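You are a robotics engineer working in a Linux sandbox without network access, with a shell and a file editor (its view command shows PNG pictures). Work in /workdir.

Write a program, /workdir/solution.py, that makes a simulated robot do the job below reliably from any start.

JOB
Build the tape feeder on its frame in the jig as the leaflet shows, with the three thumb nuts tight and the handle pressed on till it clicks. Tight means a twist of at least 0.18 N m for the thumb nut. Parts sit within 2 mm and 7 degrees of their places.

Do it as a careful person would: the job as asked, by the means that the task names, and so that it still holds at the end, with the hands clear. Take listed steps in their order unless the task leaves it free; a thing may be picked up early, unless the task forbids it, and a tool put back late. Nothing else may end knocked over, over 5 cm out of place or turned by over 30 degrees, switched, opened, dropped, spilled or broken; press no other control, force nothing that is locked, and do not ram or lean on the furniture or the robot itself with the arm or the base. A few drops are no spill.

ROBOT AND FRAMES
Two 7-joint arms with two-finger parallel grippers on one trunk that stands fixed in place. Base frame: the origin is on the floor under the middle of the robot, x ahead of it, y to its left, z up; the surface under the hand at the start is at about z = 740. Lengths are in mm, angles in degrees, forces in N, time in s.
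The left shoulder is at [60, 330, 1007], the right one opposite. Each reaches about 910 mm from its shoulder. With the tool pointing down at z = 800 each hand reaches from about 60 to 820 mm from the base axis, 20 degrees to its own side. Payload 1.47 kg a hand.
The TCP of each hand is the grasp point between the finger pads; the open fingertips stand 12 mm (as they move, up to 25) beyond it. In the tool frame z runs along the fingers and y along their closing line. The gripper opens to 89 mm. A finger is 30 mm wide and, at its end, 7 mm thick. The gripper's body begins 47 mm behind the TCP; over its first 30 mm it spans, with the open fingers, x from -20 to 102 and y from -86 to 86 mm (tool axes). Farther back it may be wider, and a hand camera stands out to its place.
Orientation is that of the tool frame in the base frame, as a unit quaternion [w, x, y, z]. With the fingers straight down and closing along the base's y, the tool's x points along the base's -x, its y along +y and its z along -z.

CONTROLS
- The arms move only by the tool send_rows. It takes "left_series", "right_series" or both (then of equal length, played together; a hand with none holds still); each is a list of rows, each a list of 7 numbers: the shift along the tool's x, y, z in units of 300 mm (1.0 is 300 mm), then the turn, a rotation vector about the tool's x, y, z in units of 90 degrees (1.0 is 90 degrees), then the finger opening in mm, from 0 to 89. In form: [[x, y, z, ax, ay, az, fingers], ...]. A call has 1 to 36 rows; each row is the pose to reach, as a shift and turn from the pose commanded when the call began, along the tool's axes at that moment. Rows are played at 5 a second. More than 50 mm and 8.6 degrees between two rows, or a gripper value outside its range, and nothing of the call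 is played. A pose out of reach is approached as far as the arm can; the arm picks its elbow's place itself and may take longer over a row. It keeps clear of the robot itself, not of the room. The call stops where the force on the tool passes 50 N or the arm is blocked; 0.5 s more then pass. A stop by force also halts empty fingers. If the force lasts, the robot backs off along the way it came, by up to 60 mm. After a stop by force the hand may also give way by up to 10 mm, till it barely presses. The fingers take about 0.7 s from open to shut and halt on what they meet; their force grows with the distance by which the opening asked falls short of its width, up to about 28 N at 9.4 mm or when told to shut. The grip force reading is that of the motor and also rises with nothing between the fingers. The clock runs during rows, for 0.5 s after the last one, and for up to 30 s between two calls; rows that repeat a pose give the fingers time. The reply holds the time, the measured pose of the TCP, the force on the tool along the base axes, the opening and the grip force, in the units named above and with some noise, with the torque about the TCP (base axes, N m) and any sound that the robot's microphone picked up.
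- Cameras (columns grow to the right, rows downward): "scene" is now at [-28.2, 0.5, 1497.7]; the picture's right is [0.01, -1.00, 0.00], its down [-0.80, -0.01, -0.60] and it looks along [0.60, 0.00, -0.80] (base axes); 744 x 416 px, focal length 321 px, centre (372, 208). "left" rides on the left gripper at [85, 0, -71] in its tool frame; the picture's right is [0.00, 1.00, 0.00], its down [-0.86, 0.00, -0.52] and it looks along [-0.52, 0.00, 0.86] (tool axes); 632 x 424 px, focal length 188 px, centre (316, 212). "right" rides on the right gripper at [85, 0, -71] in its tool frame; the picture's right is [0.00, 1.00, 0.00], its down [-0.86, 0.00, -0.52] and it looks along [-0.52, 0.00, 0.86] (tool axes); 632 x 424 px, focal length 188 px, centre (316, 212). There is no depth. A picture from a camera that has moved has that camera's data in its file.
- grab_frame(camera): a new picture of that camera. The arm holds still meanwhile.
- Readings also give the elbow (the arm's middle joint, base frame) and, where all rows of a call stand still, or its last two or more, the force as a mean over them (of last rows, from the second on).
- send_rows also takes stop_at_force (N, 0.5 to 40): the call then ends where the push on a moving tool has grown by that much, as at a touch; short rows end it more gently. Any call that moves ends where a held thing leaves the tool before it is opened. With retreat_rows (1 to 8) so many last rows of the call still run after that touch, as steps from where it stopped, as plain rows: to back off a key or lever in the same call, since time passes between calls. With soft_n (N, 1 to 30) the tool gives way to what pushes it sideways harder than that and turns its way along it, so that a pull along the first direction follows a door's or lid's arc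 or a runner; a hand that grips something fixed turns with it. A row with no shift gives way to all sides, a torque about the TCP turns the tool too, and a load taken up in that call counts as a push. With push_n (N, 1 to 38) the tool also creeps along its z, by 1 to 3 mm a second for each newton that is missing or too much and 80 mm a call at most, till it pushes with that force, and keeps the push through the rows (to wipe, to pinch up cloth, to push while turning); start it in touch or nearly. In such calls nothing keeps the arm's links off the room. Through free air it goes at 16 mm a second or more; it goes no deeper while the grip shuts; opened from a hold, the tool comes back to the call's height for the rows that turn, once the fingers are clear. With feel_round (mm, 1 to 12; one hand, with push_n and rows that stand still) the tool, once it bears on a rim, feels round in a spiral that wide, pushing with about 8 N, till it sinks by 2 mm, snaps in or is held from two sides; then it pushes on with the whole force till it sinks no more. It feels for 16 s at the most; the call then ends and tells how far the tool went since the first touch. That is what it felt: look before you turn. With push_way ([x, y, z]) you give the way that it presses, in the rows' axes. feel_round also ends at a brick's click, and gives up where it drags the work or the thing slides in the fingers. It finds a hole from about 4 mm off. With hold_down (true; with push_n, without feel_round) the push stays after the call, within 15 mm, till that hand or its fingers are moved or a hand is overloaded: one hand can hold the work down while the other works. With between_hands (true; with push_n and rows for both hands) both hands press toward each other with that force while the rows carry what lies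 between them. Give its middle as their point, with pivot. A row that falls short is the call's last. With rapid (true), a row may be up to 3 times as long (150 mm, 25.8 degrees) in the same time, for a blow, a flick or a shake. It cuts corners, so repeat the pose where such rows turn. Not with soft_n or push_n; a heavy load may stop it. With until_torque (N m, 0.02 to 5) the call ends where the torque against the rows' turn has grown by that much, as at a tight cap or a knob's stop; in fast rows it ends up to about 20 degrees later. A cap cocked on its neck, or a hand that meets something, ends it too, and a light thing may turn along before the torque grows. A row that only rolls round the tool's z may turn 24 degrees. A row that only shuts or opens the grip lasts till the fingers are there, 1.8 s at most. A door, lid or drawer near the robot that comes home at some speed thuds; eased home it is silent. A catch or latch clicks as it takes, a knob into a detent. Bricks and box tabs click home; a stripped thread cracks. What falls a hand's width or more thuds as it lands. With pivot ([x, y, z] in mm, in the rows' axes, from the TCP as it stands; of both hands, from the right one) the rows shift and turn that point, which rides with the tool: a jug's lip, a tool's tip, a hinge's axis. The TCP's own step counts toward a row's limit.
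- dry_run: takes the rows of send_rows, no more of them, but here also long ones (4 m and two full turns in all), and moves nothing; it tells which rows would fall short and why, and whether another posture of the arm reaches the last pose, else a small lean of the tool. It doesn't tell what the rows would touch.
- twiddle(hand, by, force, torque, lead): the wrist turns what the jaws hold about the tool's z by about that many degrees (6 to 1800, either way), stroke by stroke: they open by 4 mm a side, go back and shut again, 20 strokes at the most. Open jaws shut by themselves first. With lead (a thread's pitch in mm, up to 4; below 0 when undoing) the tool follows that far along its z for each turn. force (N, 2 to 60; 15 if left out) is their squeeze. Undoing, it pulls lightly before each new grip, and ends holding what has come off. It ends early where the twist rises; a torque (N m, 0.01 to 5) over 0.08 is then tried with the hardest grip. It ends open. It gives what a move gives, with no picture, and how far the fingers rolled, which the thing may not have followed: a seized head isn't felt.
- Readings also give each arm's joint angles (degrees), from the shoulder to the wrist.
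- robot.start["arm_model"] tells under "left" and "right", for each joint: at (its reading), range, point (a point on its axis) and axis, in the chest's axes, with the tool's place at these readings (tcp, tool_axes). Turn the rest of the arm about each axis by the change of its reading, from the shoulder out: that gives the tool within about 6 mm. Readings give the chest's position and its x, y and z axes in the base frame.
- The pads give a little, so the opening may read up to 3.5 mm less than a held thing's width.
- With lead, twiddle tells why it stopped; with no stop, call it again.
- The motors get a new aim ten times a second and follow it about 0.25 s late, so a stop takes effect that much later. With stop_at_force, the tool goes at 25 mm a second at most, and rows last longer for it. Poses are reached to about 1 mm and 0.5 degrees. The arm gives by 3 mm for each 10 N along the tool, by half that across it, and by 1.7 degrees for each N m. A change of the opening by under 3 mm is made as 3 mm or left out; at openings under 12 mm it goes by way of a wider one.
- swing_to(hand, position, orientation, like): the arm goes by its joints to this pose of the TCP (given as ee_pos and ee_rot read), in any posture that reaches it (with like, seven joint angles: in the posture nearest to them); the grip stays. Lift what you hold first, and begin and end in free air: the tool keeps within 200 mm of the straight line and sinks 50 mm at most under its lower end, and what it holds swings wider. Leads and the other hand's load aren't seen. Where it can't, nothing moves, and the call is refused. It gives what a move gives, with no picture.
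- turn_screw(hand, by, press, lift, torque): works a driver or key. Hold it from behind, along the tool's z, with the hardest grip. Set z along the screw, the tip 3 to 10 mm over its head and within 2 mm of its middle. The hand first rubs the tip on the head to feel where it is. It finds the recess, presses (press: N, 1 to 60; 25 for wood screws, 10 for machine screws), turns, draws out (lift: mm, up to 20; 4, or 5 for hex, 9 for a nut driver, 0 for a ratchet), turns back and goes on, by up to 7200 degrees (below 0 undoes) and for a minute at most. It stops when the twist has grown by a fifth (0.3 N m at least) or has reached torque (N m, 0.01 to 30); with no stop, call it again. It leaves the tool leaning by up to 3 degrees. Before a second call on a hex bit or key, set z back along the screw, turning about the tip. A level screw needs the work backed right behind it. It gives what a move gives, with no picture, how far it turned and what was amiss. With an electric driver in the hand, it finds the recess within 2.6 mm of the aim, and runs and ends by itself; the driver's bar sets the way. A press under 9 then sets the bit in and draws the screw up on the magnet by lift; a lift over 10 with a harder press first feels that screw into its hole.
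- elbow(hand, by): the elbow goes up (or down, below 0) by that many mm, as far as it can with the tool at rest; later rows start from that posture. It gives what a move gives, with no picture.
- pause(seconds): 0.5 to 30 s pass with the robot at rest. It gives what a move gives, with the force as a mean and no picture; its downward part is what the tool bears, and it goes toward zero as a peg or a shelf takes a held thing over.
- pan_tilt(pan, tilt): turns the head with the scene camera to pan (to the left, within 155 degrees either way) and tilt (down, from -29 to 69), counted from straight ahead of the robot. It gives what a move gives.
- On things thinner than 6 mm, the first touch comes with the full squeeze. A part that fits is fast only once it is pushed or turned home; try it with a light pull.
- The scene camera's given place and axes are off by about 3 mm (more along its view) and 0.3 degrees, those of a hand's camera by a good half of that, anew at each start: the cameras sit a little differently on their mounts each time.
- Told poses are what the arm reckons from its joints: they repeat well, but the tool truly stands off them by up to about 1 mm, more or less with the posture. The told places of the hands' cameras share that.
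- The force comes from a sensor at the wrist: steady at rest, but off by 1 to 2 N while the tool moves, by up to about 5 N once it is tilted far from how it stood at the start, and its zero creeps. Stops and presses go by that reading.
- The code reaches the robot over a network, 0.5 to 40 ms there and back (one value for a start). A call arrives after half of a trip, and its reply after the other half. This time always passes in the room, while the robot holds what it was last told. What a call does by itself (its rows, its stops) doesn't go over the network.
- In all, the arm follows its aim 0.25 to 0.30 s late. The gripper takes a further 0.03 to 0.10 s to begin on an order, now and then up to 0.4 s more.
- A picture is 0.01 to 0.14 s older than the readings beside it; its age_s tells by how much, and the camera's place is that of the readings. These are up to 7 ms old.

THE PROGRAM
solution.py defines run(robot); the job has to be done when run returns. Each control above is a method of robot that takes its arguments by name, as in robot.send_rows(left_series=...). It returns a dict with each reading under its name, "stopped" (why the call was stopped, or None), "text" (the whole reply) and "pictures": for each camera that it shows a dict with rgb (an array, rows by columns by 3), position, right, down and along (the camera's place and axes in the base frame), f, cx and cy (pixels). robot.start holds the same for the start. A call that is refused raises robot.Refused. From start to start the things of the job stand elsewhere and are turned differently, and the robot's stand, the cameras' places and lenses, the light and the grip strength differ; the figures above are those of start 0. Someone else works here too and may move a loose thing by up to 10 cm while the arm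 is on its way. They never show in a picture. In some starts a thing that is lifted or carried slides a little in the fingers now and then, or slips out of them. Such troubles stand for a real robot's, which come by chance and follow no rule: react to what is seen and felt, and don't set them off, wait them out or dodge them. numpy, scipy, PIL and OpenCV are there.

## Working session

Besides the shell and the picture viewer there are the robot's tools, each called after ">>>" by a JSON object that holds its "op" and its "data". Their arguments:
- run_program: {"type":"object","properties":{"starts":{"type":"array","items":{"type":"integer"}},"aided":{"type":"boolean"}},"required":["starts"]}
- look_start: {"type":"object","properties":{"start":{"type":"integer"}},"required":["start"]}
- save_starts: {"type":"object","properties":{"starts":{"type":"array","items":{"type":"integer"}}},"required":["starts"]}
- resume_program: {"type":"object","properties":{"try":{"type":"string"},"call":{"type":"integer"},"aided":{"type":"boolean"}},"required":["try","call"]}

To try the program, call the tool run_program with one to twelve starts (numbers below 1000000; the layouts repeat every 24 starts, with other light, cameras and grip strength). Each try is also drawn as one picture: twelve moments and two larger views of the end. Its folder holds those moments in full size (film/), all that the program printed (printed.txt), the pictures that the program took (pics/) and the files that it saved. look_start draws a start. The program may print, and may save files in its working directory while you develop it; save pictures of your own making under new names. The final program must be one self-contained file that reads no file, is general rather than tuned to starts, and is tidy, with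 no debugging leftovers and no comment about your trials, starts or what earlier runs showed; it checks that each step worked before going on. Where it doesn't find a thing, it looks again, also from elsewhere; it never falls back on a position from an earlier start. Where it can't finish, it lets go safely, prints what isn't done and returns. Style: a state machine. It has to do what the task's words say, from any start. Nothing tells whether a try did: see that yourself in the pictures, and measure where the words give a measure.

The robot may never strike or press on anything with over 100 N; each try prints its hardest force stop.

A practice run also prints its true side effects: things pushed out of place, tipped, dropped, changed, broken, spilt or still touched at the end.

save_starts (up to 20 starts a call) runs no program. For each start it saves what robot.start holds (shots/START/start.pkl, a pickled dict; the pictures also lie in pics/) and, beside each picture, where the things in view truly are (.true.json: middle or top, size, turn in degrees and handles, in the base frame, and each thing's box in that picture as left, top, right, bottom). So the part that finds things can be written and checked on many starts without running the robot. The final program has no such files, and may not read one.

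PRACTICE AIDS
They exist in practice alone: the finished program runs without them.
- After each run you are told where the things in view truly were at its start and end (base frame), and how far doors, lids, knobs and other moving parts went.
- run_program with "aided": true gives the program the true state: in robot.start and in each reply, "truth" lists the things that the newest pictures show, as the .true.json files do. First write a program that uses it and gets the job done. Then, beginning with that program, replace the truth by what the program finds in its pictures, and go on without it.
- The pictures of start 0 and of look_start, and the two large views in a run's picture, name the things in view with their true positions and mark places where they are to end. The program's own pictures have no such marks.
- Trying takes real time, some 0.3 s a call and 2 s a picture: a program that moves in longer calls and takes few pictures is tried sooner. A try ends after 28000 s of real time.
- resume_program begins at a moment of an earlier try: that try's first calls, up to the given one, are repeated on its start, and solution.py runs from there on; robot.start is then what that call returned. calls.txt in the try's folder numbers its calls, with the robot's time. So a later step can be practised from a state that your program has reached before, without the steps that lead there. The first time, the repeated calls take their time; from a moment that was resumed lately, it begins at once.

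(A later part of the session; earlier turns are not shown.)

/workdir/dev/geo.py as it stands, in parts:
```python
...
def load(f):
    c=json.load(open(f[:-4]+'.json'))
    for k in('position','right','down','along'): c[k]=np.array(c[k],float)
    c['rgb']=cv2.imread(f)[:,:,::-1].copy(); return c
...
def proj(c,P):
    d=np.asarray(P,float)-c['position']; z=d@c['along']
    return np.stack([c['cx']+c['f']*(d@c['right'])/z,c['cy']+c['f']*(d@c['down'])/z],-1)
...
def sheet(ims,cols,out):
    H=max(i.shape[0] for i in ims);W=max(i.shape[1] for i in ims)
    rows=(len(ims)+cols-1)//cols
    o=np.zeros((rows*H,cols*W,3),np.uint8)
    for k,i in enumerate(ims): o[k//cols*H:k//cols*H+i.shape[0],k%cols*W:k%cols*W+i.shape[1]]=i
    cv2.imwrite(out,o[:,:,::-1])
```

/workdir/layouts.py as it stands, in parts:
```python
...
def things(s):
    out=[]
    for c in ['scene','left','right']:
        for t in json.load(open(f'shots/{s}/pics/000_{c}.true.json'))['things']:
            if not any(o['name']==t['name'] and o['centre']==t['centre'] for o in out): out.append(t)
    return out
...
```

>>> {"op": "run_program", "data": {"starts": [24,25,27,32], "aided": true}}

```text
start 24: the program ran to its end; ended at 62 s after 45 calls; force stops 0; side effects: none; picture: runs/010_start24/film.png
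truly, at the start (base frame, mm): white gear middle [741.0, 450.0, 751.0], turned 120.0 degrees; yellow gear middle [586.0, 223.0, 747.0], turned -114.0 degrees; sprocket wheel middle [726.0, 193.0, 745.0], turned -100.0 degrees; stepper drive middle [640.0, 503.0, 751.0], turned 125.0 degrees; feeder control card middle [345.0, 104.0, 746.0], turned -87.0 degrees; guide roller middle [654.0, 237.0, 750.0], turned 93.0 degrees; guide roller middle [511.0, 222.0, 750.0], turned -21.0 degrees; peel wheel middle [743.0, -240.0, 749.0], turned 21.0 degrees; pinch wheel middle [611.0, -372.0, 749.0], turned -141.0 degrees; latch lever middle [550.0, -467.0, 749.0], turned 146.0 degrees; feeder side cover middle [703.0, -25.0, 748.0], turned -87.0 degrees; thumb nut middle [430.0, -189.0, 747.0], turned 51.0 degrees; thumb nut middle [390.0, -50.0, 747.0], turned -39.0 degrees; thumb nut middle [573.0, -278.0, 747.0], turned -10.0 degrees; feeder handle middle [563.0, -230.0, 753.0], turned -4.0 degrees; feeder frame middle [576.0, -2.0, 766.0], turned -90.0 degrees
truly, at the end (base frame, mm): white gear middle [741.0, 450.0, 751.0], turned 120.0 degrees; yellow gear middle [586.0, 223.0, 747.0], turned -114.0 degrees; sprocket wheel middle [726.0, 193.0, 745.0], turned -100.0 degrees; stepper drive middle [640.0, 503.0, 751.0], turned 125.0 degrees; feeder control card middle [345.0, 104.0, 746.0], turned -87.0 degrees; guide roller middle [654.0, 237.0, 750.0], turned 93.0 degrees; guide roller middle [511.0, 222.0, 750.0], turned -21.0 degrees; peel wheel middle [743.0, -240.0, 749.0], turned 21.0 degrees; pinch wheel middle [611.0, -372.0, 749.0], turned -141.0 degrees; latch lever middle [550.0, -467.0, 749.0], turned 146.0 degrees; feeder side cover middle [703.0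, -25.0, 748.0], turned -87.0 degrees; thumb nut middle [430.0, -189.0, 747.0], turned 51.0 degrees; thumb nut middle [390.0, -50.0, 747.0], turned -39.0 degrees; thumb nut middle [573.0, -278.0, 747.0], turned -10.0 degrees; feeder handle middle [563.0, -230.0, 753.0], turned -4.0 degrees
 0] {'stopped': None, 'text': 'left hand would fall short: row 1 (row 1: the arm is stretched; short by 135.0 mm and 0.0 degrees; no clear posture reaches the last pose from here)', 'left hand would fall short': 'row 1 (row 1: the arm is stretched; short by 135.0 mm and 0.0 degrees; no clear posture reaches the last pose from here)', 'truth': [{'name': 'white gear', 'centre': [741.0, 450.0, 751.0], 'size': [41.0, 41.0, 21.0], 'yaw': 120.0, 'tilt': 0, 'foot_top_z': [740.0, 761.0]}, {'name': 'yellow gear', 'centre': [586.0, 223.0, 747.0], 'size': [43.0, 43.0, 14.0], 'yaw': -114.0, 'tilt': 0, 'foot_top_z': [740.0, 754.0]}, {'name': 'sprocket wheel', 'centre': [726.0, 193.0, 745.0], 'size': [47.0, 47.0, 10.0], 'yaw': -100.0, 'tilt': 0, 'foot_top_z': [740.0, 750.0]}, {'name': 'stepper drive', 'centre': [640.0, 503.0, 751.0], 'size': [28.0, 51.0, 21.0], 'yaw': 125.0, 'tilt': 0, 'foot_top_z': [740.0, 761.0]}, {'name': 'feeder control card', 'centre': [345.0, 104.0, 746.0], 'size': [70.0, 40.0, 13.0], 'yaw': -87.0, 'tilt': 0, 'foot_top_z': [740.0, 753.0]}, {'name': 'guide roller', 'centre': [654.0, 237.0, 750.0], 'size': [14.0, 14.0, 20.0], 'yaw': 93.0, 'tilt': 0, 'foot_top_z': [740.0, 761.0]}, {'name': 'guide roller', 'centre': [511.0, 222.0, 750.0], 'size': [14.0, 14.0, 20.0], 'yaw': -21.0, 'tilt': 0, 'foot_top_z': [740.0, 761.0]}, {'name': 'peel wheel', 'centre': [743.0, -240.0, 749.0], 'size': [36.0, 36.0, 17.0], 'yaw': 21.0, 'tilt': 0, 'foot_top_z': [740.0, 757.0]}, {'name': 'pinch wheel',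 'centre': [611.0, -372.0, 749.0], 'size': [22.0, 22.0, 17.0], 'yaw': -141.0, 'tilt': 0, 'foot_top_z': [740.0, 757.0]}, {'name': 'latch lever', 'centre': [550.0, -467.0, 749.0], 'size': [90.0, 20.0, 19.0], 'yaw': 146.0, 'tilt': 0, 'foot_top_z': [740.0, 759.0]}, {'name': 'feeder side cover', 'centre': [703.0, -25.0, 748.0], 'size': [306.0, 100.0, 17.0], 'yaw': -87.0, 'tilt': 0, 'foot_top_z': [740.0, 757.0]}, {'name': 'thumb nut', 'centre': [430.0, -189.0, 747.0], 'size': [26.0, 26.0, 14.0], 'yaw': 51.0, 'tilt': 0, 'foot_top_z': [740.0, 754.0]}, {'name': 'thumb nut', 'centre': [390.0, -50.0, 747.0], 'size': [26.0, 26.0, 14.0], 'yaw': -39.0, 'tilt': 0, 'foot_top_z': [740.0, 754.0]}, {'name': 'thumb nut', 'centre': [573.0, -278.0, 747.0], 'size': [26.0, 26.0, 14.0], 'yaw': -10.0, 'tilt': 0, 'foot_top_z': [740.0, 754.0]}, {'name': 'feeder handle', 'centre': [563.0, -230.0, 753.0], 'size': [38.0, 22.0, 26.0], 'yaw': -4.0, 'tilt': 0, 'foot_top_z': [740.0, 766.0]}], 'pictures': {}}

start 25: the program ran to its end; ended at 63 s after 45 calls; force stops 0; side effects: none; picture: runs/010_start25/film.png
truly, at the start (base frame, mm): white gear middle [480.0, 197.0, 751.0], turned -111.0 degrees; yellow gear middle [751.0, 309.0, 747.0], turned -25.0 degrees; sprocket wheel middle [777.0, 185.0, 745.0], turned -163.0 degrees; stepper drive middle [645.0, 233.0, 751.0], turned -84.0 degrees; feeder control card middle [646.0, 314.0, 746.0], turned -174.0 degrees; guide roller middle [806.0, 339.0, 750.0], turned -27.0 degrees; guide roller middle [584.0, 170.0, 750.0], turned -8.0 degrees; peel wheel middle [783.0, -394.0, 749.0], turned -94.0 degrees; pinch wheel middle [660.0, -366.0, 749.0], turned 46.0 degrees; latch lever middle [687.0, -519.0, 749.0],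 turned -142.0 degrees; feeder side cover middle [813.0, -38.0, 748.0], turned 92.0 degrees; thumb nut middle [707.0, 12.0, 747.0], turned -163.0 degrees; thumb nut middle [507.0, -166.0, 747.0], turned -25.0 degrees; thumb nut middle [395.0, -331.0, 747.0], turned 57.0 degrees; feeder handle middle [713.0, -67.0, 753.0], turned 66.0 degrees; feeder frame middle [626.0, -52.0, 766.0], turned -90.0 degrees
truly, at the end (base frame, mm): white gear middle [480.0, 197.0, 751.0], turned -111.0 degrees; yellow gear middle [751.0, 309.0, 747.0], turned -25.0 degrees; sprocket wheel middle [777.0, 185.0, 745.0], turned -163.0 degrees; stepper drive middle [645.0, 233.0, 751.0], turned -84.0 degrees; feeder control card middle [646.0, 314.0, 746.0], turned -174.0 degrees; guide roller middle [584.0, 170.0, 750.0], turned -8.0 degrees; peel wheel middle [783.0, -394.0, 749.0], turned -94.0 degrees; pinch wheel middle [660.0, -366.0, 749.0], turned 46.0 degrees; latch lever middle [687.0, -519.0, 749.0], turned -142.0 degrees; feeder side cover middle [813.0, -38.0, 748.0], turned 92.0 degrees; thumb nut middle [707.0, 12.0, 747.0], turned -163.0 degrees; thumb nut middle [507.0, -166.0, 747.0], turned -25.0 degrees; thumb nut middle [395.0, -331.0, 747.0], turned 57.0 degrees; feeder handle middle [713.0, -67.0, 753.0], turned 66.0 degrees
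, 0] {'stopped': None, 'text': 'left hand would fall short: row 1 (row 1: the arm is stretched; short by 135.0 mm and 0.0 degrees; no clear posture reaches the last pose from here)', 'left hand would fall short': 'row 1 (row 1: the arm is stretched; short by 135.0 mm and 0.0 degrees; no clear posture reaches the last pose from here)', 'truth': [{'name': 'white gear', 'centre': [480.0, 197.0, 751.0], 'size': [41.0, 41.0, 21.0], 'yaw': -111.0, 'tilt': 0, 'foot_top_z': [740.0, 761.0]}, {'name': 'yellow gear', 'centre': [751.0, 309.0, 747.0], 'size': [43.0, 43.0, 14.0], 'yaw': -25.0, 'tilt': 0, 'foot_top_z': [740.0, 754.0]}, {'name': 'sprocket wheel', 'centre': [777.0, 185.0, 745.0], 'size': [47.0, 47.0, 10.0], 'yaw': -163.0, 'tilt': 0, 'foot_top_z': [740.0, 750.0]}, {'name': 'stepper drive', 'centre': [645.0, 233.0, 751.0], 'size': [28.0, 51.0, 21.0], 'yaw': -84.0, 'tilt': 0, 'foot_top_z': [740.0, 761.0]}, {'name': 'feeder control card', 'centre': [646.0, 314.0, 746.0], 'size': [70.0, 40.0, 13.0], 'yaw': -174.0, 'tilt': 0, 'foot_top_z': [740.0, 753.0]}, {'name': 'guide roller', 'centre': [806.0, 339.0, 750.0], 'size': [14.0, 14.0, 20.0], 'yaw': -27.0, 'tilt': 0, 'foot_top_z': [740.0, 761.0]}, {'name': 'guide roller', 'centre': [584.0, 170.0, 750.0], 'size': [14.0, 14.0, 20.0], 'yaw': -8.0, 'tilt': 0, 'foot_top_z': [740.0, 761.0]}, {'name': 'peel wheel', 'centre': [783.0, -394.0, 749.0], 'size': [36.0, 36.0, 17.0], 'yaw': -94.0, 'tilt': 0, 'foot_top_z': [740.0, 757.0]}, {'name': 'pinch wheel', 'centre': [660.0, -366.0, 749.0], 'size': [22.0, 22.0, 17.0], 'yaw': 46.0, 'tilt': 0, 'foot_top_z': [740.0, 757.0]}, {'name': 'latch lever', 'centre': [687.0, -519.0, 749.0], 'size': [90.0, 20.0, 19.0], 'yaw': -142.0, 'tilt': 0, 'foot_top_z': [740.0, 759.0]}, {'name': 'feeder side cover',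 'centre': [813.0, -38.0, 748.0], 'size': [306.0, 100.0, 17.0], 'yaw': 92.0, 'tilt': 0, 'foot_top_z': [740.0, 757.0]}, {'name': 'thumb nut', 'centre': [707.0, 12.0, 747.0], 'size': [26.0, 26.0, 14.0], 'yaw': -163.0, 'tilt': 0, 'foot_top_z': [740.0, 754.0]}, {'name': 'thumb nut', 'centre': [507.0, -166.0, 747.0], 'size': [26.0, 26.0, 14.0], 'yaw': -25.0, 'tilt': 0, 'foot_top_z': [740.0, 754.0]}, {'name': 'thumb nut', 'centre': [395.0, -331.0, 747.0], 'size': [26.0, 26.0, 14.0], 'yaw': 57.0, 'tilt': 0, 'foot_top_z': [740.0, 754.0]}, {'name': 'feeder handle', 'centre': [713.0, -67.0, 753.0], 'size': [38.0, 22.0, 26.0], 'yaw': 66.0, 'tilt': 0, 'foot_top_z': [740.0, 766.0]}], 'pictures': {}}

start 27: the program ran to its end; ended at 65 s after 45 calls; force stops 0; side effects: none; picture: runs/010_start27/film.png
truly, at the start (base frame, mm): white gear middle [672.0, 128.0, 751.0], turned -36.0 degrees; yellow gear middle [755.0, 186.0, 747.0], turned -43.0 degrees; sprocket wheel middle [381.0, 220.0, 745.0], turned 22.0 degrees; stepper drive middle [724.0, 385.0, 751.0], turned 45.0 degrees; feeder control card middle [582.0, 241.0, 746.0], turned -179.0 degrees; guide roller middle [437.0, 90.0, 750.0], turned 82.0 degrees; guide roller middle [522.0, 149.0, 750.0], turned 33.0 degrees; peel wheel middle [383.0, -233.0, 749.0], turned 34.0 degrees; pinch wheel middle [491.0, -96.0, 749.0], turned 24.0 degrees; latch lever middle [623.0, -511.0, 749.0], turned 74.0 degrees; feeder side cover middle [734.0, -88.0, 748.0], turned -92.0 degrees; thumb nut middle [775.0, -348.0, 747.0], turned -75.0 degrees; thumb nut middle [599.0, -370.0, 747.0], turned 82.0 degrees; thumb nut middle [353.0, -368.0, 747.0], turned 172.0 degrees; feeder handle middle [425.0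, -474.0, 753.0], turned 21.0 degrees; feeder frame middle [576.0, -102.0, 766.0], turned -90.0 degrees
truly, at the end (base frame, mm): white gear middle [672.0, 128.0, 751.0], turned -36.0 degrees; yellow gear middle [755.0, 186.0, 747.0], turned -43.0 degrees; sprocket wheel middle [381.0, 220.0, 745.0], turned 22.0 degrees; stepper drive middle [724.0, 385.0, 751.0], turned 45.0 degrees; feeder control card middle [582.0, 241.0, 746.0], turned -179.0 degrees; guide roller middle [437.0, 90.0, 750.0], turned 82.0 degrees; guide roller middle [522.0, 149.0, 750.0], turned 33.0 degrees; peel wheel middle [383.0, -233.0, 749.0], turned 34.0 degrees; pinch wheel middle [491.0, -96.0, 749.0], turned 24.0 degrees; latch lever middle [623.0, -511.0, 749.0], turned 74.0 degrees; feeder side cover middle [734.0, -88.0, 748.0], turned -92.0 degrees; thumb nut middle [775.0, -348.0, 747.0], turned -75.0 degrees; thumb nut middle [599.0, -370.0, 747.0], turned 82.0 degrees; thumb nut middle [353.0, -368.0, 747.0], turned 172.0 degrees; feeder handle middle [425.0, -474.0, 753.0], turned 21.0 degrees
70, 180, 0] {'stopped': None, 'text': 'left hand would fall short: row 1 (row 1: the arm is stretched; short by 134.0 mm and 0.0 degrees; no clear posture reaches the last pose from here)', 'left hand would fall short': 'row 1 (row 1: the arm is stretched; short by 134.0 mm and 0.0 degrees; no clear posture reaches the last pose from here)', 'truth': [{'name': 'white gear', 'centre': [672.0, 128.0, 751.0], 'size': [41.0, 41.0, 21.0], 'yaw': -36.0, 'tilt': 0, 'foot_top_z': [740.0, 761.0]}, {'name': 'yellow gear', 'centre': [755.0, 186.0, 747.0], 'size': [43.0, 43.0, 14.0], 'yaw': -43.0, 'tilt': 0, 'foot_top_z': [740.0, 754.0]}, {'name': 'sprocket wheel', 'centre': [381.0, 220.0, 745.0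], 'size': [47.0, 47.0, 10.0], 'yaw': 22.0, 'tilt': 0, 'foot_top_z': [740.0, 750.0]}, {'name': 'stepper drive', 'centre': [724.0, 385.0, 751.0], 'size': [28.0, 51.0, 21.0], 'yaw': 45.0, 'tilt': 0, 'foot_top_z': [740.0, 761.0]}, {'name': 'feeder control card', 'centre': [582.0, 241.0, 746.0], 'size': [70.0, 40.0, 13.0], 'yaw': -179.0, 'tilt': 0, 'foot_top_z': [740.0, 753.0]}, {'name': 'guide roller', 'centre': [437.0, 90.0, 750.0], 'size': [14.0, 14.0, 20.0], 'yaw': 82.0, 'tilt': 0, 'foot_top_z': [740.0, 761.0]}, {'name': 'guide roller', 'centre': [522.0, 149.0, 750.0], 'size': [14.0, 14.0, 20.0], 'yaw': 33.0, 'tilt': 0, 'foot_top_z': [740.0, 761.0]}, {'name': 'peel wheel', 'centre': [383.0, -233.0, 749.0], 'size': [36.0, 36.0, 17.0], 'yaw': 34.0, 'tilt': 0, 'foot_top_z': [740.0, 757.0]}, {'name': 'pinch wheel', 'centre': [491.0, -96.0, 749.0], 'size': [22.0, 22.0, 17.0], 'yaw': 24.0, 'tilt': 0, 'foot_top_z': [740.0, 757.0]}, {'name': 'latch lever', 'centre': [623.0, -511.0, 749.0], 'size': [90.0, 20.0, 19.0], 'yaw': 74.0, 'tilt': 0, 'foot_top_z': [740.0, 759.0]}, {'name': 'feeder side cover', 'centre': [734.0, -88.0, 748.0], 'size': [306.0, 100.0, 17.0], 'yaw': -92.0, 'tilt': 0, 'foot_top_z': [740.0, 757.0]}, {'name': 'thumb nut', 'centre': [775.0, -348.0, 747.0], 'size': [26.0, 26.0, 14.0], 'yaw': -75.0, 'tilt': 0, 'foot_top_z': [740.0, 754.0]}, {'name': 'thumb nut', 'centre': [599.0, -370.0, 747.0], 'size': [26.0, 26.0, 14.0], 'yaw': 82.0, 'tilt': 0, 'foot_top_z': [740.0, 754.0]}, {'name': 'thumb nut', 'centre': [353.0, -368.0, 747.0], 'size': [26.0, 26.0, 14.0], 'yaw': 172.0, 'tilt': 0, 'foot_top_z': [740.0, 754.0]}, {'name': 'feeder handle', 'centre': [425.0, -474.0, 753.0], 'size': [38.0, 22.0, 26.0], 'yaw': 21.0, 'tilt': 0, 'foot_top_z': [740.0, 766.0]}], 'pictures':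 {}}

start 32: the program ran to its end; ended at 62 s after 45 calls; force stops 0; side effects: none; picture: runs/010_start32/film.png
truly, at the start (base frame, mm): white gear middle [408.0, 72.0, 751.0], turned 9.0 degrees; yellow gear middle [831.0, 232.0, 747.0], turned -105.0 degrees; sprocket wheel middle [908.0, 218.0, 745.0], turned 179.0 degrees; stepper drive middle [318.0, 198.0, 751.0], turned -179.0 degrees; feeder control card middle [670.0, 258.0, 746.0], turned -3.0 degrees; guide roller middle [740.0, 314.0, 750.0], turned -4.0 degrees; guide roller middle [442.0, 241.0, 750.0], turned 21.0 degrees; peel wheel middle [423.0, -29.0, 749.0], turned -113.0 degrees; pinch wheel middle [730.0, -237.0, 749.0], turned 147.0 degrees; latch lever middle [556.0, -244.0, 749.0], turned -116.0 degrees; feeder side cover middle [710.0, 45.0, 748.0], turned -83.0 degrees; thumb nut middle [493.0, -316.0, 747.0], turned -65.0 degrees; thumb nut middle [707.0, -379.0, 747.0], turned 43.0 degrees; thumb nut middle [648.0, -377.0, 747.0], turned 102.0 degrees; feeder handle middle [660.0, -243.0, 753.0], turned 11.0 degrees; feeder frame middle [576.0, -2.0, 766.0], turned -90.0 degrees
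truly, at the end (base frame, mm): white gear middle [408.0, 72.0, 751.0], turned 9.0 degrees; yellow gear middle [831.0, 232.0, 747.0], turned -105.0 degrees; sprocket wheel middle [908.0, 218.0, 745.0], turned 179.0 degrees; stepper drive middle [318.0, 198.0, 751.0], turned -179.0 degrees; feeder control card middle [670.0, 258.0, 746.0], turned -3.0 degrees; guide roller middle [442.0, 241.0, 750.0], turned 21.0 degrees; peel wheel middle [423.0, -29.0, 749.0], turned -113.0 degrees; pinch wheel middle [730.0, -237.0, 749.0], turned 147.0 degrees; latch lever middle [556.0, -244.0, 749.0], turned -116.0 degrees; feeder side cover middle [710.0, 45.0, 748.0], turned -83.0 degrees; thumb nut middle [493.0, -316.0, 747.0], turned -65.0 degrees; thumb nut middle [707.0, -379.0, 747.0], turned 43.0 degrees; thumb nut middle [648.0, -377.0, 747.0], turned 102.0 degrees; feeder handle middle [660.0, -243.0, 753.0], turned 11.0 degrees
180, 0] {'stopped': None, 'text': 'left hand would fall short: row 1 (row 1: the arm is stretched; short by 135.0 mm and 0.0 degrees; no clear posture reaches the last pose from here)', 'left hand would fall short': 'row 1 (row 1: the arm is stretched; short by 135.0 mm and 0.0 degrees; no clear posture reaches the last pose from here)', 'truth': [{'name': 'white gear', 'centre': [408.0, 72.0, 751.0], 'size': [41.0, 41.0, 21.0], 'yaw': 9.0, 'tilt': 0, 'foot_top_z': [740.0, 761.0]}, {'name': 'yellow gear', 'centre': [831.0, 232.0, 747.0], 'size': [43.0, 43.0, 14.0], 'yaw': -105.0, 'tilt': 0, 'foot_top_z': [740.0, 754.0]}, {'name': 'sprocket wheel', 'centre': [908.0, 218.0, 745.0], 'size': [47.0, 47.0, 10.0], 'yaw': 179.0, 'tilt': 0, 'foot_top_z': [740.0, 750.0]}, {'name': 'stepper drive', 'centre': [318.0, 198.0, 751.0], 'size': [28.0, 51.0, 21.0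], 'yaw': -179.0, 'tilt': 0, 'foot_top_z': [740.0, 761.0]}, {'name': 'feeder control card', 'centre': [670.0, 258.0, 746.0], 'size': [70.0, 40.0, 13.0], 'yaw': -3.0, 'tilt': 0, 'foot_top_z': [740.0, 753.0]}, {'name': 'guide roller', 'centre': [740.0, 314.0, 750.0], 'size': [14.0, 14.0, 20.0], 'yaw': -4.0, 'tilt': 0, 'foot_top_z': [740.0, 761.0]}, {'name': 'guide roller', 'centre': [442.0, 241.0, 750.0], 'size': [14.0, 14.0, 20.0], 'yaw': 21.0, 'tilt': 0, 'foot_top_z': [740.0, 761.0]}, {'name': 'peel wheel', 'centre': [423.0, -29.0, 749.0], 'size': [36.0, 36.0, 17.0], 'yaw': -113.0, 'tilt': 0, 'foot_top_z': [740.0, 757.0]}, {'name': 'pinch wheel', 'centre': [730.0, -237.0, 749.0], 'size': [22.0, 22.0, 17.0], 'yaw': 147.0, 'tilt': 0, 'foot_top_z': [740.0, 757.0]}, {'name': 'latch lever', 'centre': [556.0, -244.0, 749.0], 'size': [90.0, 20.0, 19.0], 'yaw': -116.0, 'tilt': 0, 'foot_top_z': [740.0, 759.0]}, {'name': 'feeder side cover', 'centre': [710.0, 45.0, 748.0], 'size': [306.0, 100.0, 17.0], 'yaw': -83.0, 'tilt': 0, 'foot_top_z': [740.0, 757.0]}, {'name': 'thumb nut', 'centre': [493.0, -316.0, 747.0], 'size': [26.0, 26.0, 14.0], 'yaw': -65.0, 'tilt': 0, 'foot_top_z': [740.0, 754.0]}, {'name': 'thumb nut', 'centre': [707.0, -379.0, 747.0], 'size': [26.0, 26.0, 14.0], 'yaw': 43.0, 'tilt': 0, 'foot_top_z': [740.0, 754.0]}, {'name': 'thumb nut', 'centre': [648.0, -377.0, 747.0], 'size': [26.0, 26.0, 14.0], 'yaw': 102.0, 'tilt': 0, 'foot_top_z': [740.0, 754.0]}, {'name': 'feeder handle', 'centre': [660.0, -243.0, 753.0], 'size': [38.0, 22.0, 26.0], 'yaw': 11.0, 'tilt': 0, 'foot_top_z': [740.0, 766.0]}], 'pictures': {}}
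```

```bash
cd /workdir/dev; cat > t1.py <<'E'
from geo import *
import pickle
ims=[]
for s in (24,25,27,32):
    L=pickle.load(open(f'../runs/010_start{s}/log.pkl','rb'))
    ims.append(L[0][4]['rgb'])
sheet(ims,2,'/tmp/a.png')
L=pickle.load(open(f'../runs/010_start32/log.pkl','rb'))
sheet([l[4]['rgb'][:340] for l in L[1:10]],3,'/tmp/b.png')
E
python t1.py
```

```text
(no output)
```

View /tmp/a.png

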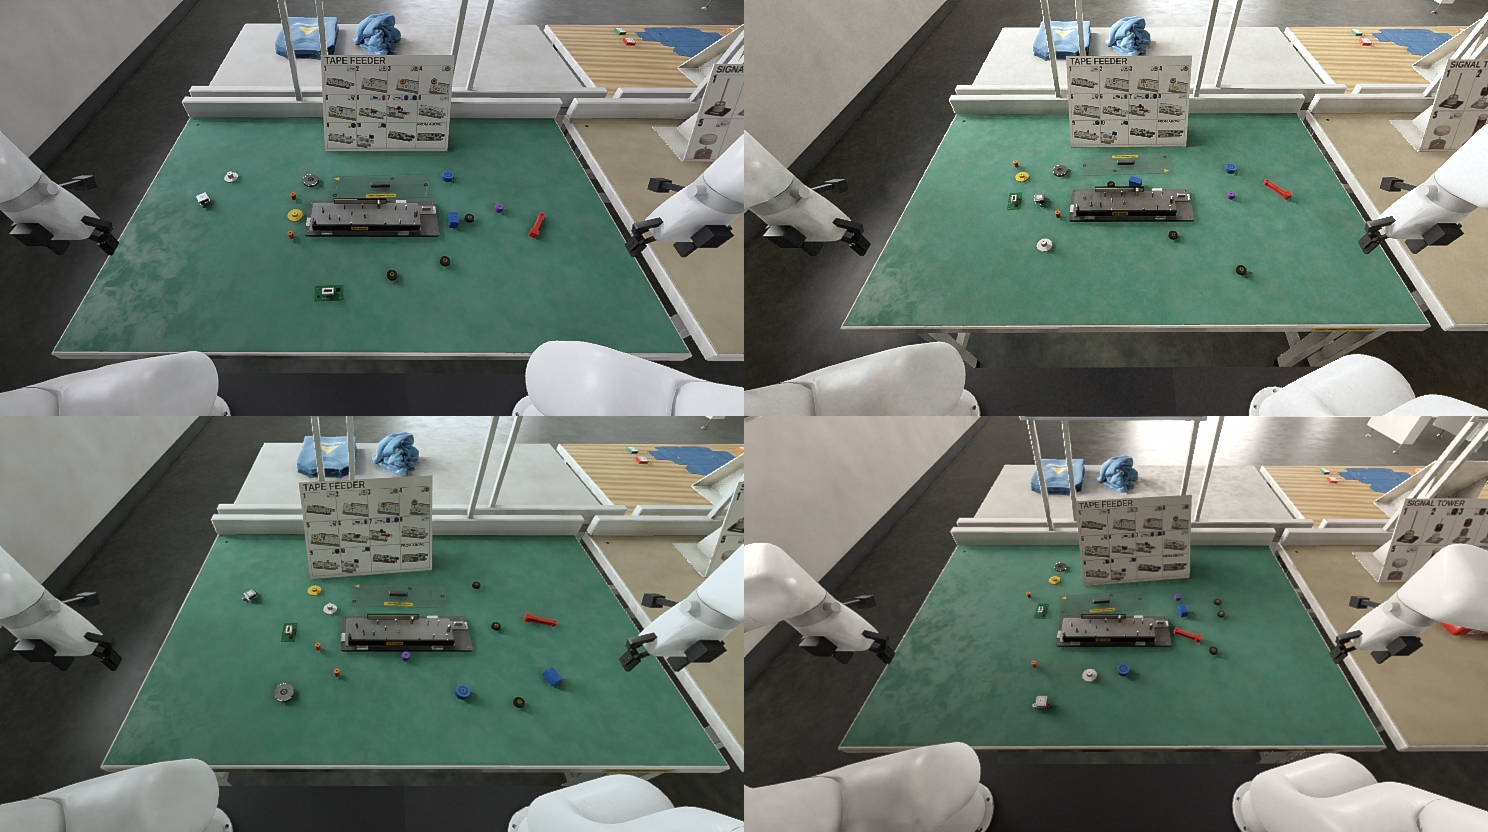

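View /tmp/b.png

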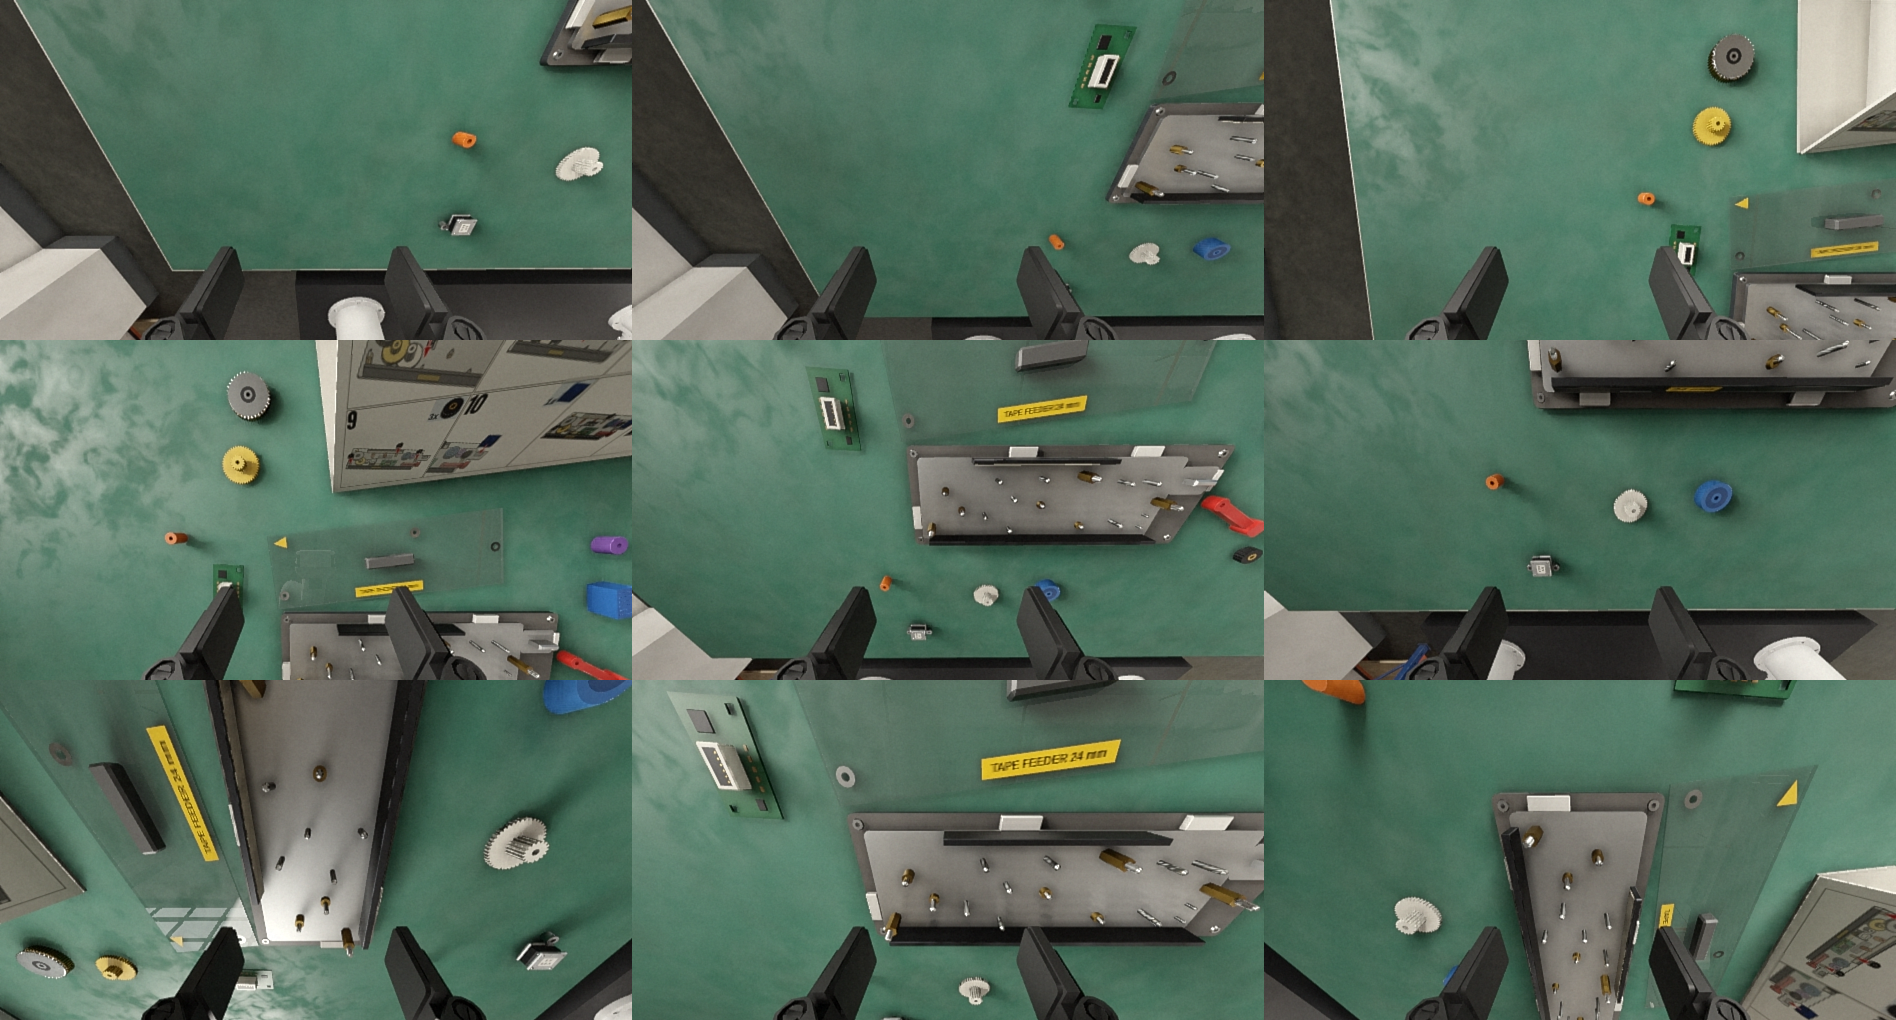

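```bash
cd /workdir/dev; cat g3.py | head -50; python - <<'E'
import pickle
p=pickle.load(open('frame1.pkl','rb'))[0]
print({k:round(float(v),2) for k,v in p.items()})
E
```

```text
from g2 import *
import g2
par,mount,dv=pickle.load(open('frame0.pkl','rb'))
def model(p,rails=True,tips=True):
    z=p['zp'];M=[]
    def S(a,b,zz,n): M.append(seg([*a,zz],[*b,zz],n))
    S((p['x0']+6,p['y1']),(p['x1']-6,p['y1']),z,16);S((p['x1'],p['y0']+6),(p['x1'],p['y1']-6),z,50)
    S((p['x0']+6,p['y0']),(p['tx0']-3,p['y0']),z,10);S((p['tx0'],p['y0']-4),(p['tx0'],p['ty']+4),z,8);S((p['tx1'],p['y0']-4),(p['tx1'],p['ty']+4),z,8)
    e='tbs' if rails else ''
    M.append(box(p['fx0'],p['fx1'],p['fy0'],p['fy1'],z,p['fz'],e,n=30));M.append(box(p['bx0'],p['bx1'],p['by0'],p['by1'],z,p['bz'],e,n=20))
    M.append(box(p['gx0'],p['gx1'],p['gy0'],p['gy1'],z,p['gz'],n=5))
    for k,v in pins.items():
        x,y=p[k+'x'],p[k+'y']; r=p['rs'] if k in('s1','s2') else p['rp']
        if v[3]: M.append(cyl(x,y,p['rb'],z,p[k+'b']));M.append(cyl(x,y,r,p[k+'b'],p[k+'z']-1.5,'s'))
        else: M.append(cyl(x,y,r,z,p[k+'z']-1.5,'bs',8))
        if tips: M.append(cyl(x,y,r*.6,p[k+'z'],p[k+'z'],'t',8))
    for k in studs:
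        x,y=p[k+'x'],p[k+'y']; M.append(prism(ngon(x,y,p['rh'],0,6),z,p['zh'],n=2)); M.append(cyl(x,y,p['rn'],p['zh'],p['zs']-1.5,'s'))
        if tips: M.append(cyl(x,y,1.6,p['zs'],p['zs'],'t',8))
    return M
if __name__=='__main__':
    V=[c for h,c in F];Hs=[h for h,c in F]
    par.update(rs=1.5,fx0=526.6,fx1=531.6,fz=772,fy1=164,fy0=-132,bx0=621.6,bx1=626.6,by0=-42,by1=111,bz=772,zs=785)
    free=[k for k in par if k[0]!='j' and not(k[-1]=='z' and k[:-1] in pins) and k not in('zs','x0','ah','ty')]
    m1=lambda p:model(p,False,False)
    bundle(m1,par,[k for k in free if k[0] not in'fb'],V,Hs,mount,dv,[3,2,2,1.5,1.5,1.5])
    m2=lambda p:model(p,True,False)
    bundle(m2,par,free,V,Hs,mount,dv,[2,2,1.5,1.5,1.5])
    print({k:round(float(v),2) for k,v in par.items()});print(mount);print(dv.round(2))
    pickle.dump((par,mount,dv),open('frame1.pkl','wb'))
    # side-on rectification of each pin, for its height
    ims=[]
    for k in list(pins)+list(studs):
        X=np.array([par[k+'x'],par[k+'y']]); C=[adj(V[i],mount[Hs[i]],dv[i]) for i in range(len(V))]
        def sc(c):
            uv=proj(c,[[*X,752],[*X,775]]); d=np.linalg.norm(c['position'][:2]-X)
            return -abs(d-105) if okpix(uv).all() and (np.array([*X,752])-c['position'])@c['along']>40 else -1e9
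        c=max(C,key=sc); d=X-c['position'][:2]; d/=np.linalg.norm(d); U=np.array([d[1],-d[0],0])
        im=rect(c,np.array([*X,792])-U*6.5,U,[0,0,-1],13,46,8).copy()
        for z in range(750,792,2): cv2.line(im,(0,(792-z)*8),(10 if z%10 else 25,(792-z)*8),(255,0,0))
        cv2.putText(im,k,(30,12),0,.5,(255,0,255)); ims.append(im)
    sheet(ims,17,'/tmp/b.png')
    sheet([overlay(adj(V[i],mount[Hs[i]],dv[i]),m2(par),np.array([110,0,520,190]),2.2) for i in (0,15)],2,'/tmp/a.png')
    a=cv2.imread('/tmp/a.png');b=cv2.imread('/tmp/b.png');o=np.zeros((a.shape[0]+b.shape[0],max(a.shape[1],b.shape[1]),3),np.uint8);o[:a.shape[0],:a.shape[1]]=a;o[a.shape[0]:,:b.shape[1]]=b;cv2.imwrite('/tmp/a.png',o)
{'zp': 751.73, 'x0': 525.0, 'x1': 626.54, 'y0': -135.53, 'y1': 173.53, 'tx0': 584.57, 'tx1': 616.66, 'ty': -177.0, 'fx0': 527.18, 'fx1': 530.72, 'fy0': -131.55, 'fy1': 163.54, 'fz': 772.85, 'bx0': 621.46, 'bx1': 626.43, 'by0': -41.54, 'by1': 111.25, 'bz': 773.2, 'gx0': 597.53, 'gx1': 602.3, 'gy0': -166.78, 'gy1': -145.86, 'gz': 765.75, 'rp': 2.18, 'rs': 1.23, 'rb': 4.49, 'rh': 5.49, 'ah': -0.92, 'zh': 773.43, 'zs': 785.0, 'rn': 2.49, 'jx0': 514.0, 'jx1': 637.0, 'jy0': -186.0, 'jy1': 183.0, 'jz': 748.0, 'whitex': 560.93, 'whitey': 91.66, 'whitez': 769.0, 'yellowx': 566.11, 'yellowy': 121.16, 'yellowz': 769.0, 'yellowb': 756.72, 'sprox': 590.55, 'sproy': 141.74, 'sproz': 771.0, 'sprob': 762.25, 'st1x': 580.91, 'st1y': 57.59, 'st1z': 762.0, 'st2x': 540.95, 'st2y': 57.53, 'st2z': 762.0, 'r1x': 602.54, 'r1y': 79.87, 'r1z': 769.0, 'r2x': 604.55, 'r2y': 27.96, 'r2z': 769.0, 'c1x': 572.62, 'c1y': 21.04, 'c1z': 763.0, 'c1b': 756.39, 'c2x': 544.72, 'c2y': -36.78, 'c2z': 763.0, 'c2b': 756.49, 'levx': 550.73, 'levy': -77.66, 'levz': 765.0, 'peelx': 600.52, 'peely': -67.67, 'peelz': 767.0, 'pinchx':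 600.54, 'pinchy': -97.14, 'pinchz': 767.0, 's1x': 558.48, 's1y': -117.58, 's1z': 756.0, 's2x': 542.34, 's2y': -117.67, 's2z': 756.0, 'n1x': 543.72, 'n1y': 159.56, 'n2x': 607.58, 'n2y': -19.72, 'n3x': 576.69, 'n3y': -123.49}
```

```bash
cd /workdir/dev; cat > t2.py <<'E'
from geo import *
import pickle,sys
sys.path.insert(0,'..')
import os; os.chdir('..'); import layouts
SW={'white gear':((14,0),5),'yellow gear':((14,0),5),'sprocket wheel':((15,0),10),'stepper drive':((10,0),21),'guide roller':((4.7,0),20),'peel wheel':((15,0),17),'pinch wheel':((7,0),17),'thumb nut':((9,0),14),'feeder handle':((6,0),26),'latch lever':((2,0),14),'feeder control card':((17,0),2),'feeder side cover':((25,0),3)}
views=[]
for s in (24,25,27,32):
    for l in pickle.load(open(f'runs/010_start{s}/log.pkl','rb'))[1:]: views.append((s%24,l[4]))
for s in range(24):
    for c in('left','right'): views.append((s,load(f'shots/{s}/pics/000_{c}.png')))
st={k:[] for k in SW}; st['bench']=[]
for s,c in views:
    for k in('position','right','down','along'): c[k]=np.array(c[k],float)
    im=c['rgb'].astype(np.float32); r,g,b=im[:236].reshape(-1,3).T
    m=(g>1.15*r)&(g>b); med=np.median(im[:236].reshape(-1,3)[m],0); st['bench'].append(med)
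    n=im*np.array([70,120,100])/med/255
    hsv=cv2.cvtColor(n.astype(np.float32),cv2.COLOR_RGB2HSV)
    for t in layouts.things(s):
        if t['name'] in SW:
            (r,_),z=SW[t['name']]; a=np.arange(12)*np.pi/6
            P=np.stack([t['centre'][0]+r*np.cos(a),t['centre'][1]+r*np.sin(a),740+z+0*a],1)
            if ((P-c['position'])@c['along']).min()<20: continue
            if np.linalg.norm(P[0,:2]-c['position'][:2])>1.0*(c['position'][2]-740): continue
            uv=proj(c,P).astype(int)
            if uv[:,0].min()<3 or uv[:,0].max()>628 or uv[:,1].min()<2 or uv[:,1].max()>230: continue
            q=np.median(n[uv[:,1],uv[:,0]],0)
            st[t['name']].append(cv2.cvtColor(q[None,None].astype(np.float32),cv2.COLOR_RGB2HSV)[0,0])
np.set_printoptions(precision=2,suppress=True,linewidth=200)
for k,v in st.items():
    v=np.array(v); print(k,len(v),*[np.percentile(v[:,i],[0,10,50,90,100]) for i in range(3)])
E
python t2.py
```

```text
white gear 32 [127.57 132.49 143.95 160.54 165.34] [0.09 0.1  0.12 0.16 0.17] [0.69 0.72 0.75 0.8  0.83]
yellow gear 24 [52.31 57.49 63.28 67.87 75.53] [0.36 0.4  0.58 0.62 0.69] [0.61 0.63 0.66 0.71 0.81]
sprocket wheel 25 [117.48 126.66 142.36 158.83 169.51] [0.05 0.09 0.12 0.17 0.19] [0.35 0.39 0.47 0.78 0.98]
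stepper drive 17 [144.66 148.05 159.46 172.72 182.95] [0.1  0.11 0.13 0.18 0.18] [0.43 0.5  0.65 0.81 0.95]
guide roller 48 [24.35 29.27 35.97 43.13 89.46] [0.18 0.25 0.51 0.69 0.74] [0.35 0.5  0.63 0.7  0.75]
peel wheel 31 [182.14 193.02 205.91 210.05 211.5 ] [0.3  0.44 0.58 0.61 0.64] [0.41 0.48 0.55 0.61 0.73]
pinch wheel 24 [244.71 251.93 259.44 262.14 265.21] [0.32 0.34 0.42 0.47 0.49] [0.53 0.53 0.57 0.62 0.66]
thumb nut 72 [ 58.48  72.51 109.82 143.74 158.99] [0.05 0.07 0.14 0.28 0.38] [0.08 0.1  0.14 0.25 0.41]
feeder handle 18 [203.19 210.44 212.44 213.81 214.02] [0.38 0.54 0.68 0.72 0.73] [0.52 0.54 0.58 0.63 0.68]
latch lever 18 [3.83 3.95 4.89 6.34 7.69] [0.54 0.63 0.69 0.75 0.76] [0.54 0.56 0.62 0.67 0.7 ]
feeder control card 15 [103.68 126.09 137.82 143.14 154.46] [0.22 0.32 0.4  0.55 0.59] [0.23 0.31 0.35 0.43 0.44]
feeder side cover 6 [151.65 152.41 156.28 160.63 160.87] [0.29 0.3  0.31 0.34 0.34] [0.34 0.35 0.39 0.42 0.43]
bench 120 [ 49.   70.9  81.  100.1 123. ] [ 73.  105.9 119.  144.  169. ] [ 59.   88.  103.  123.1 141. ]
```

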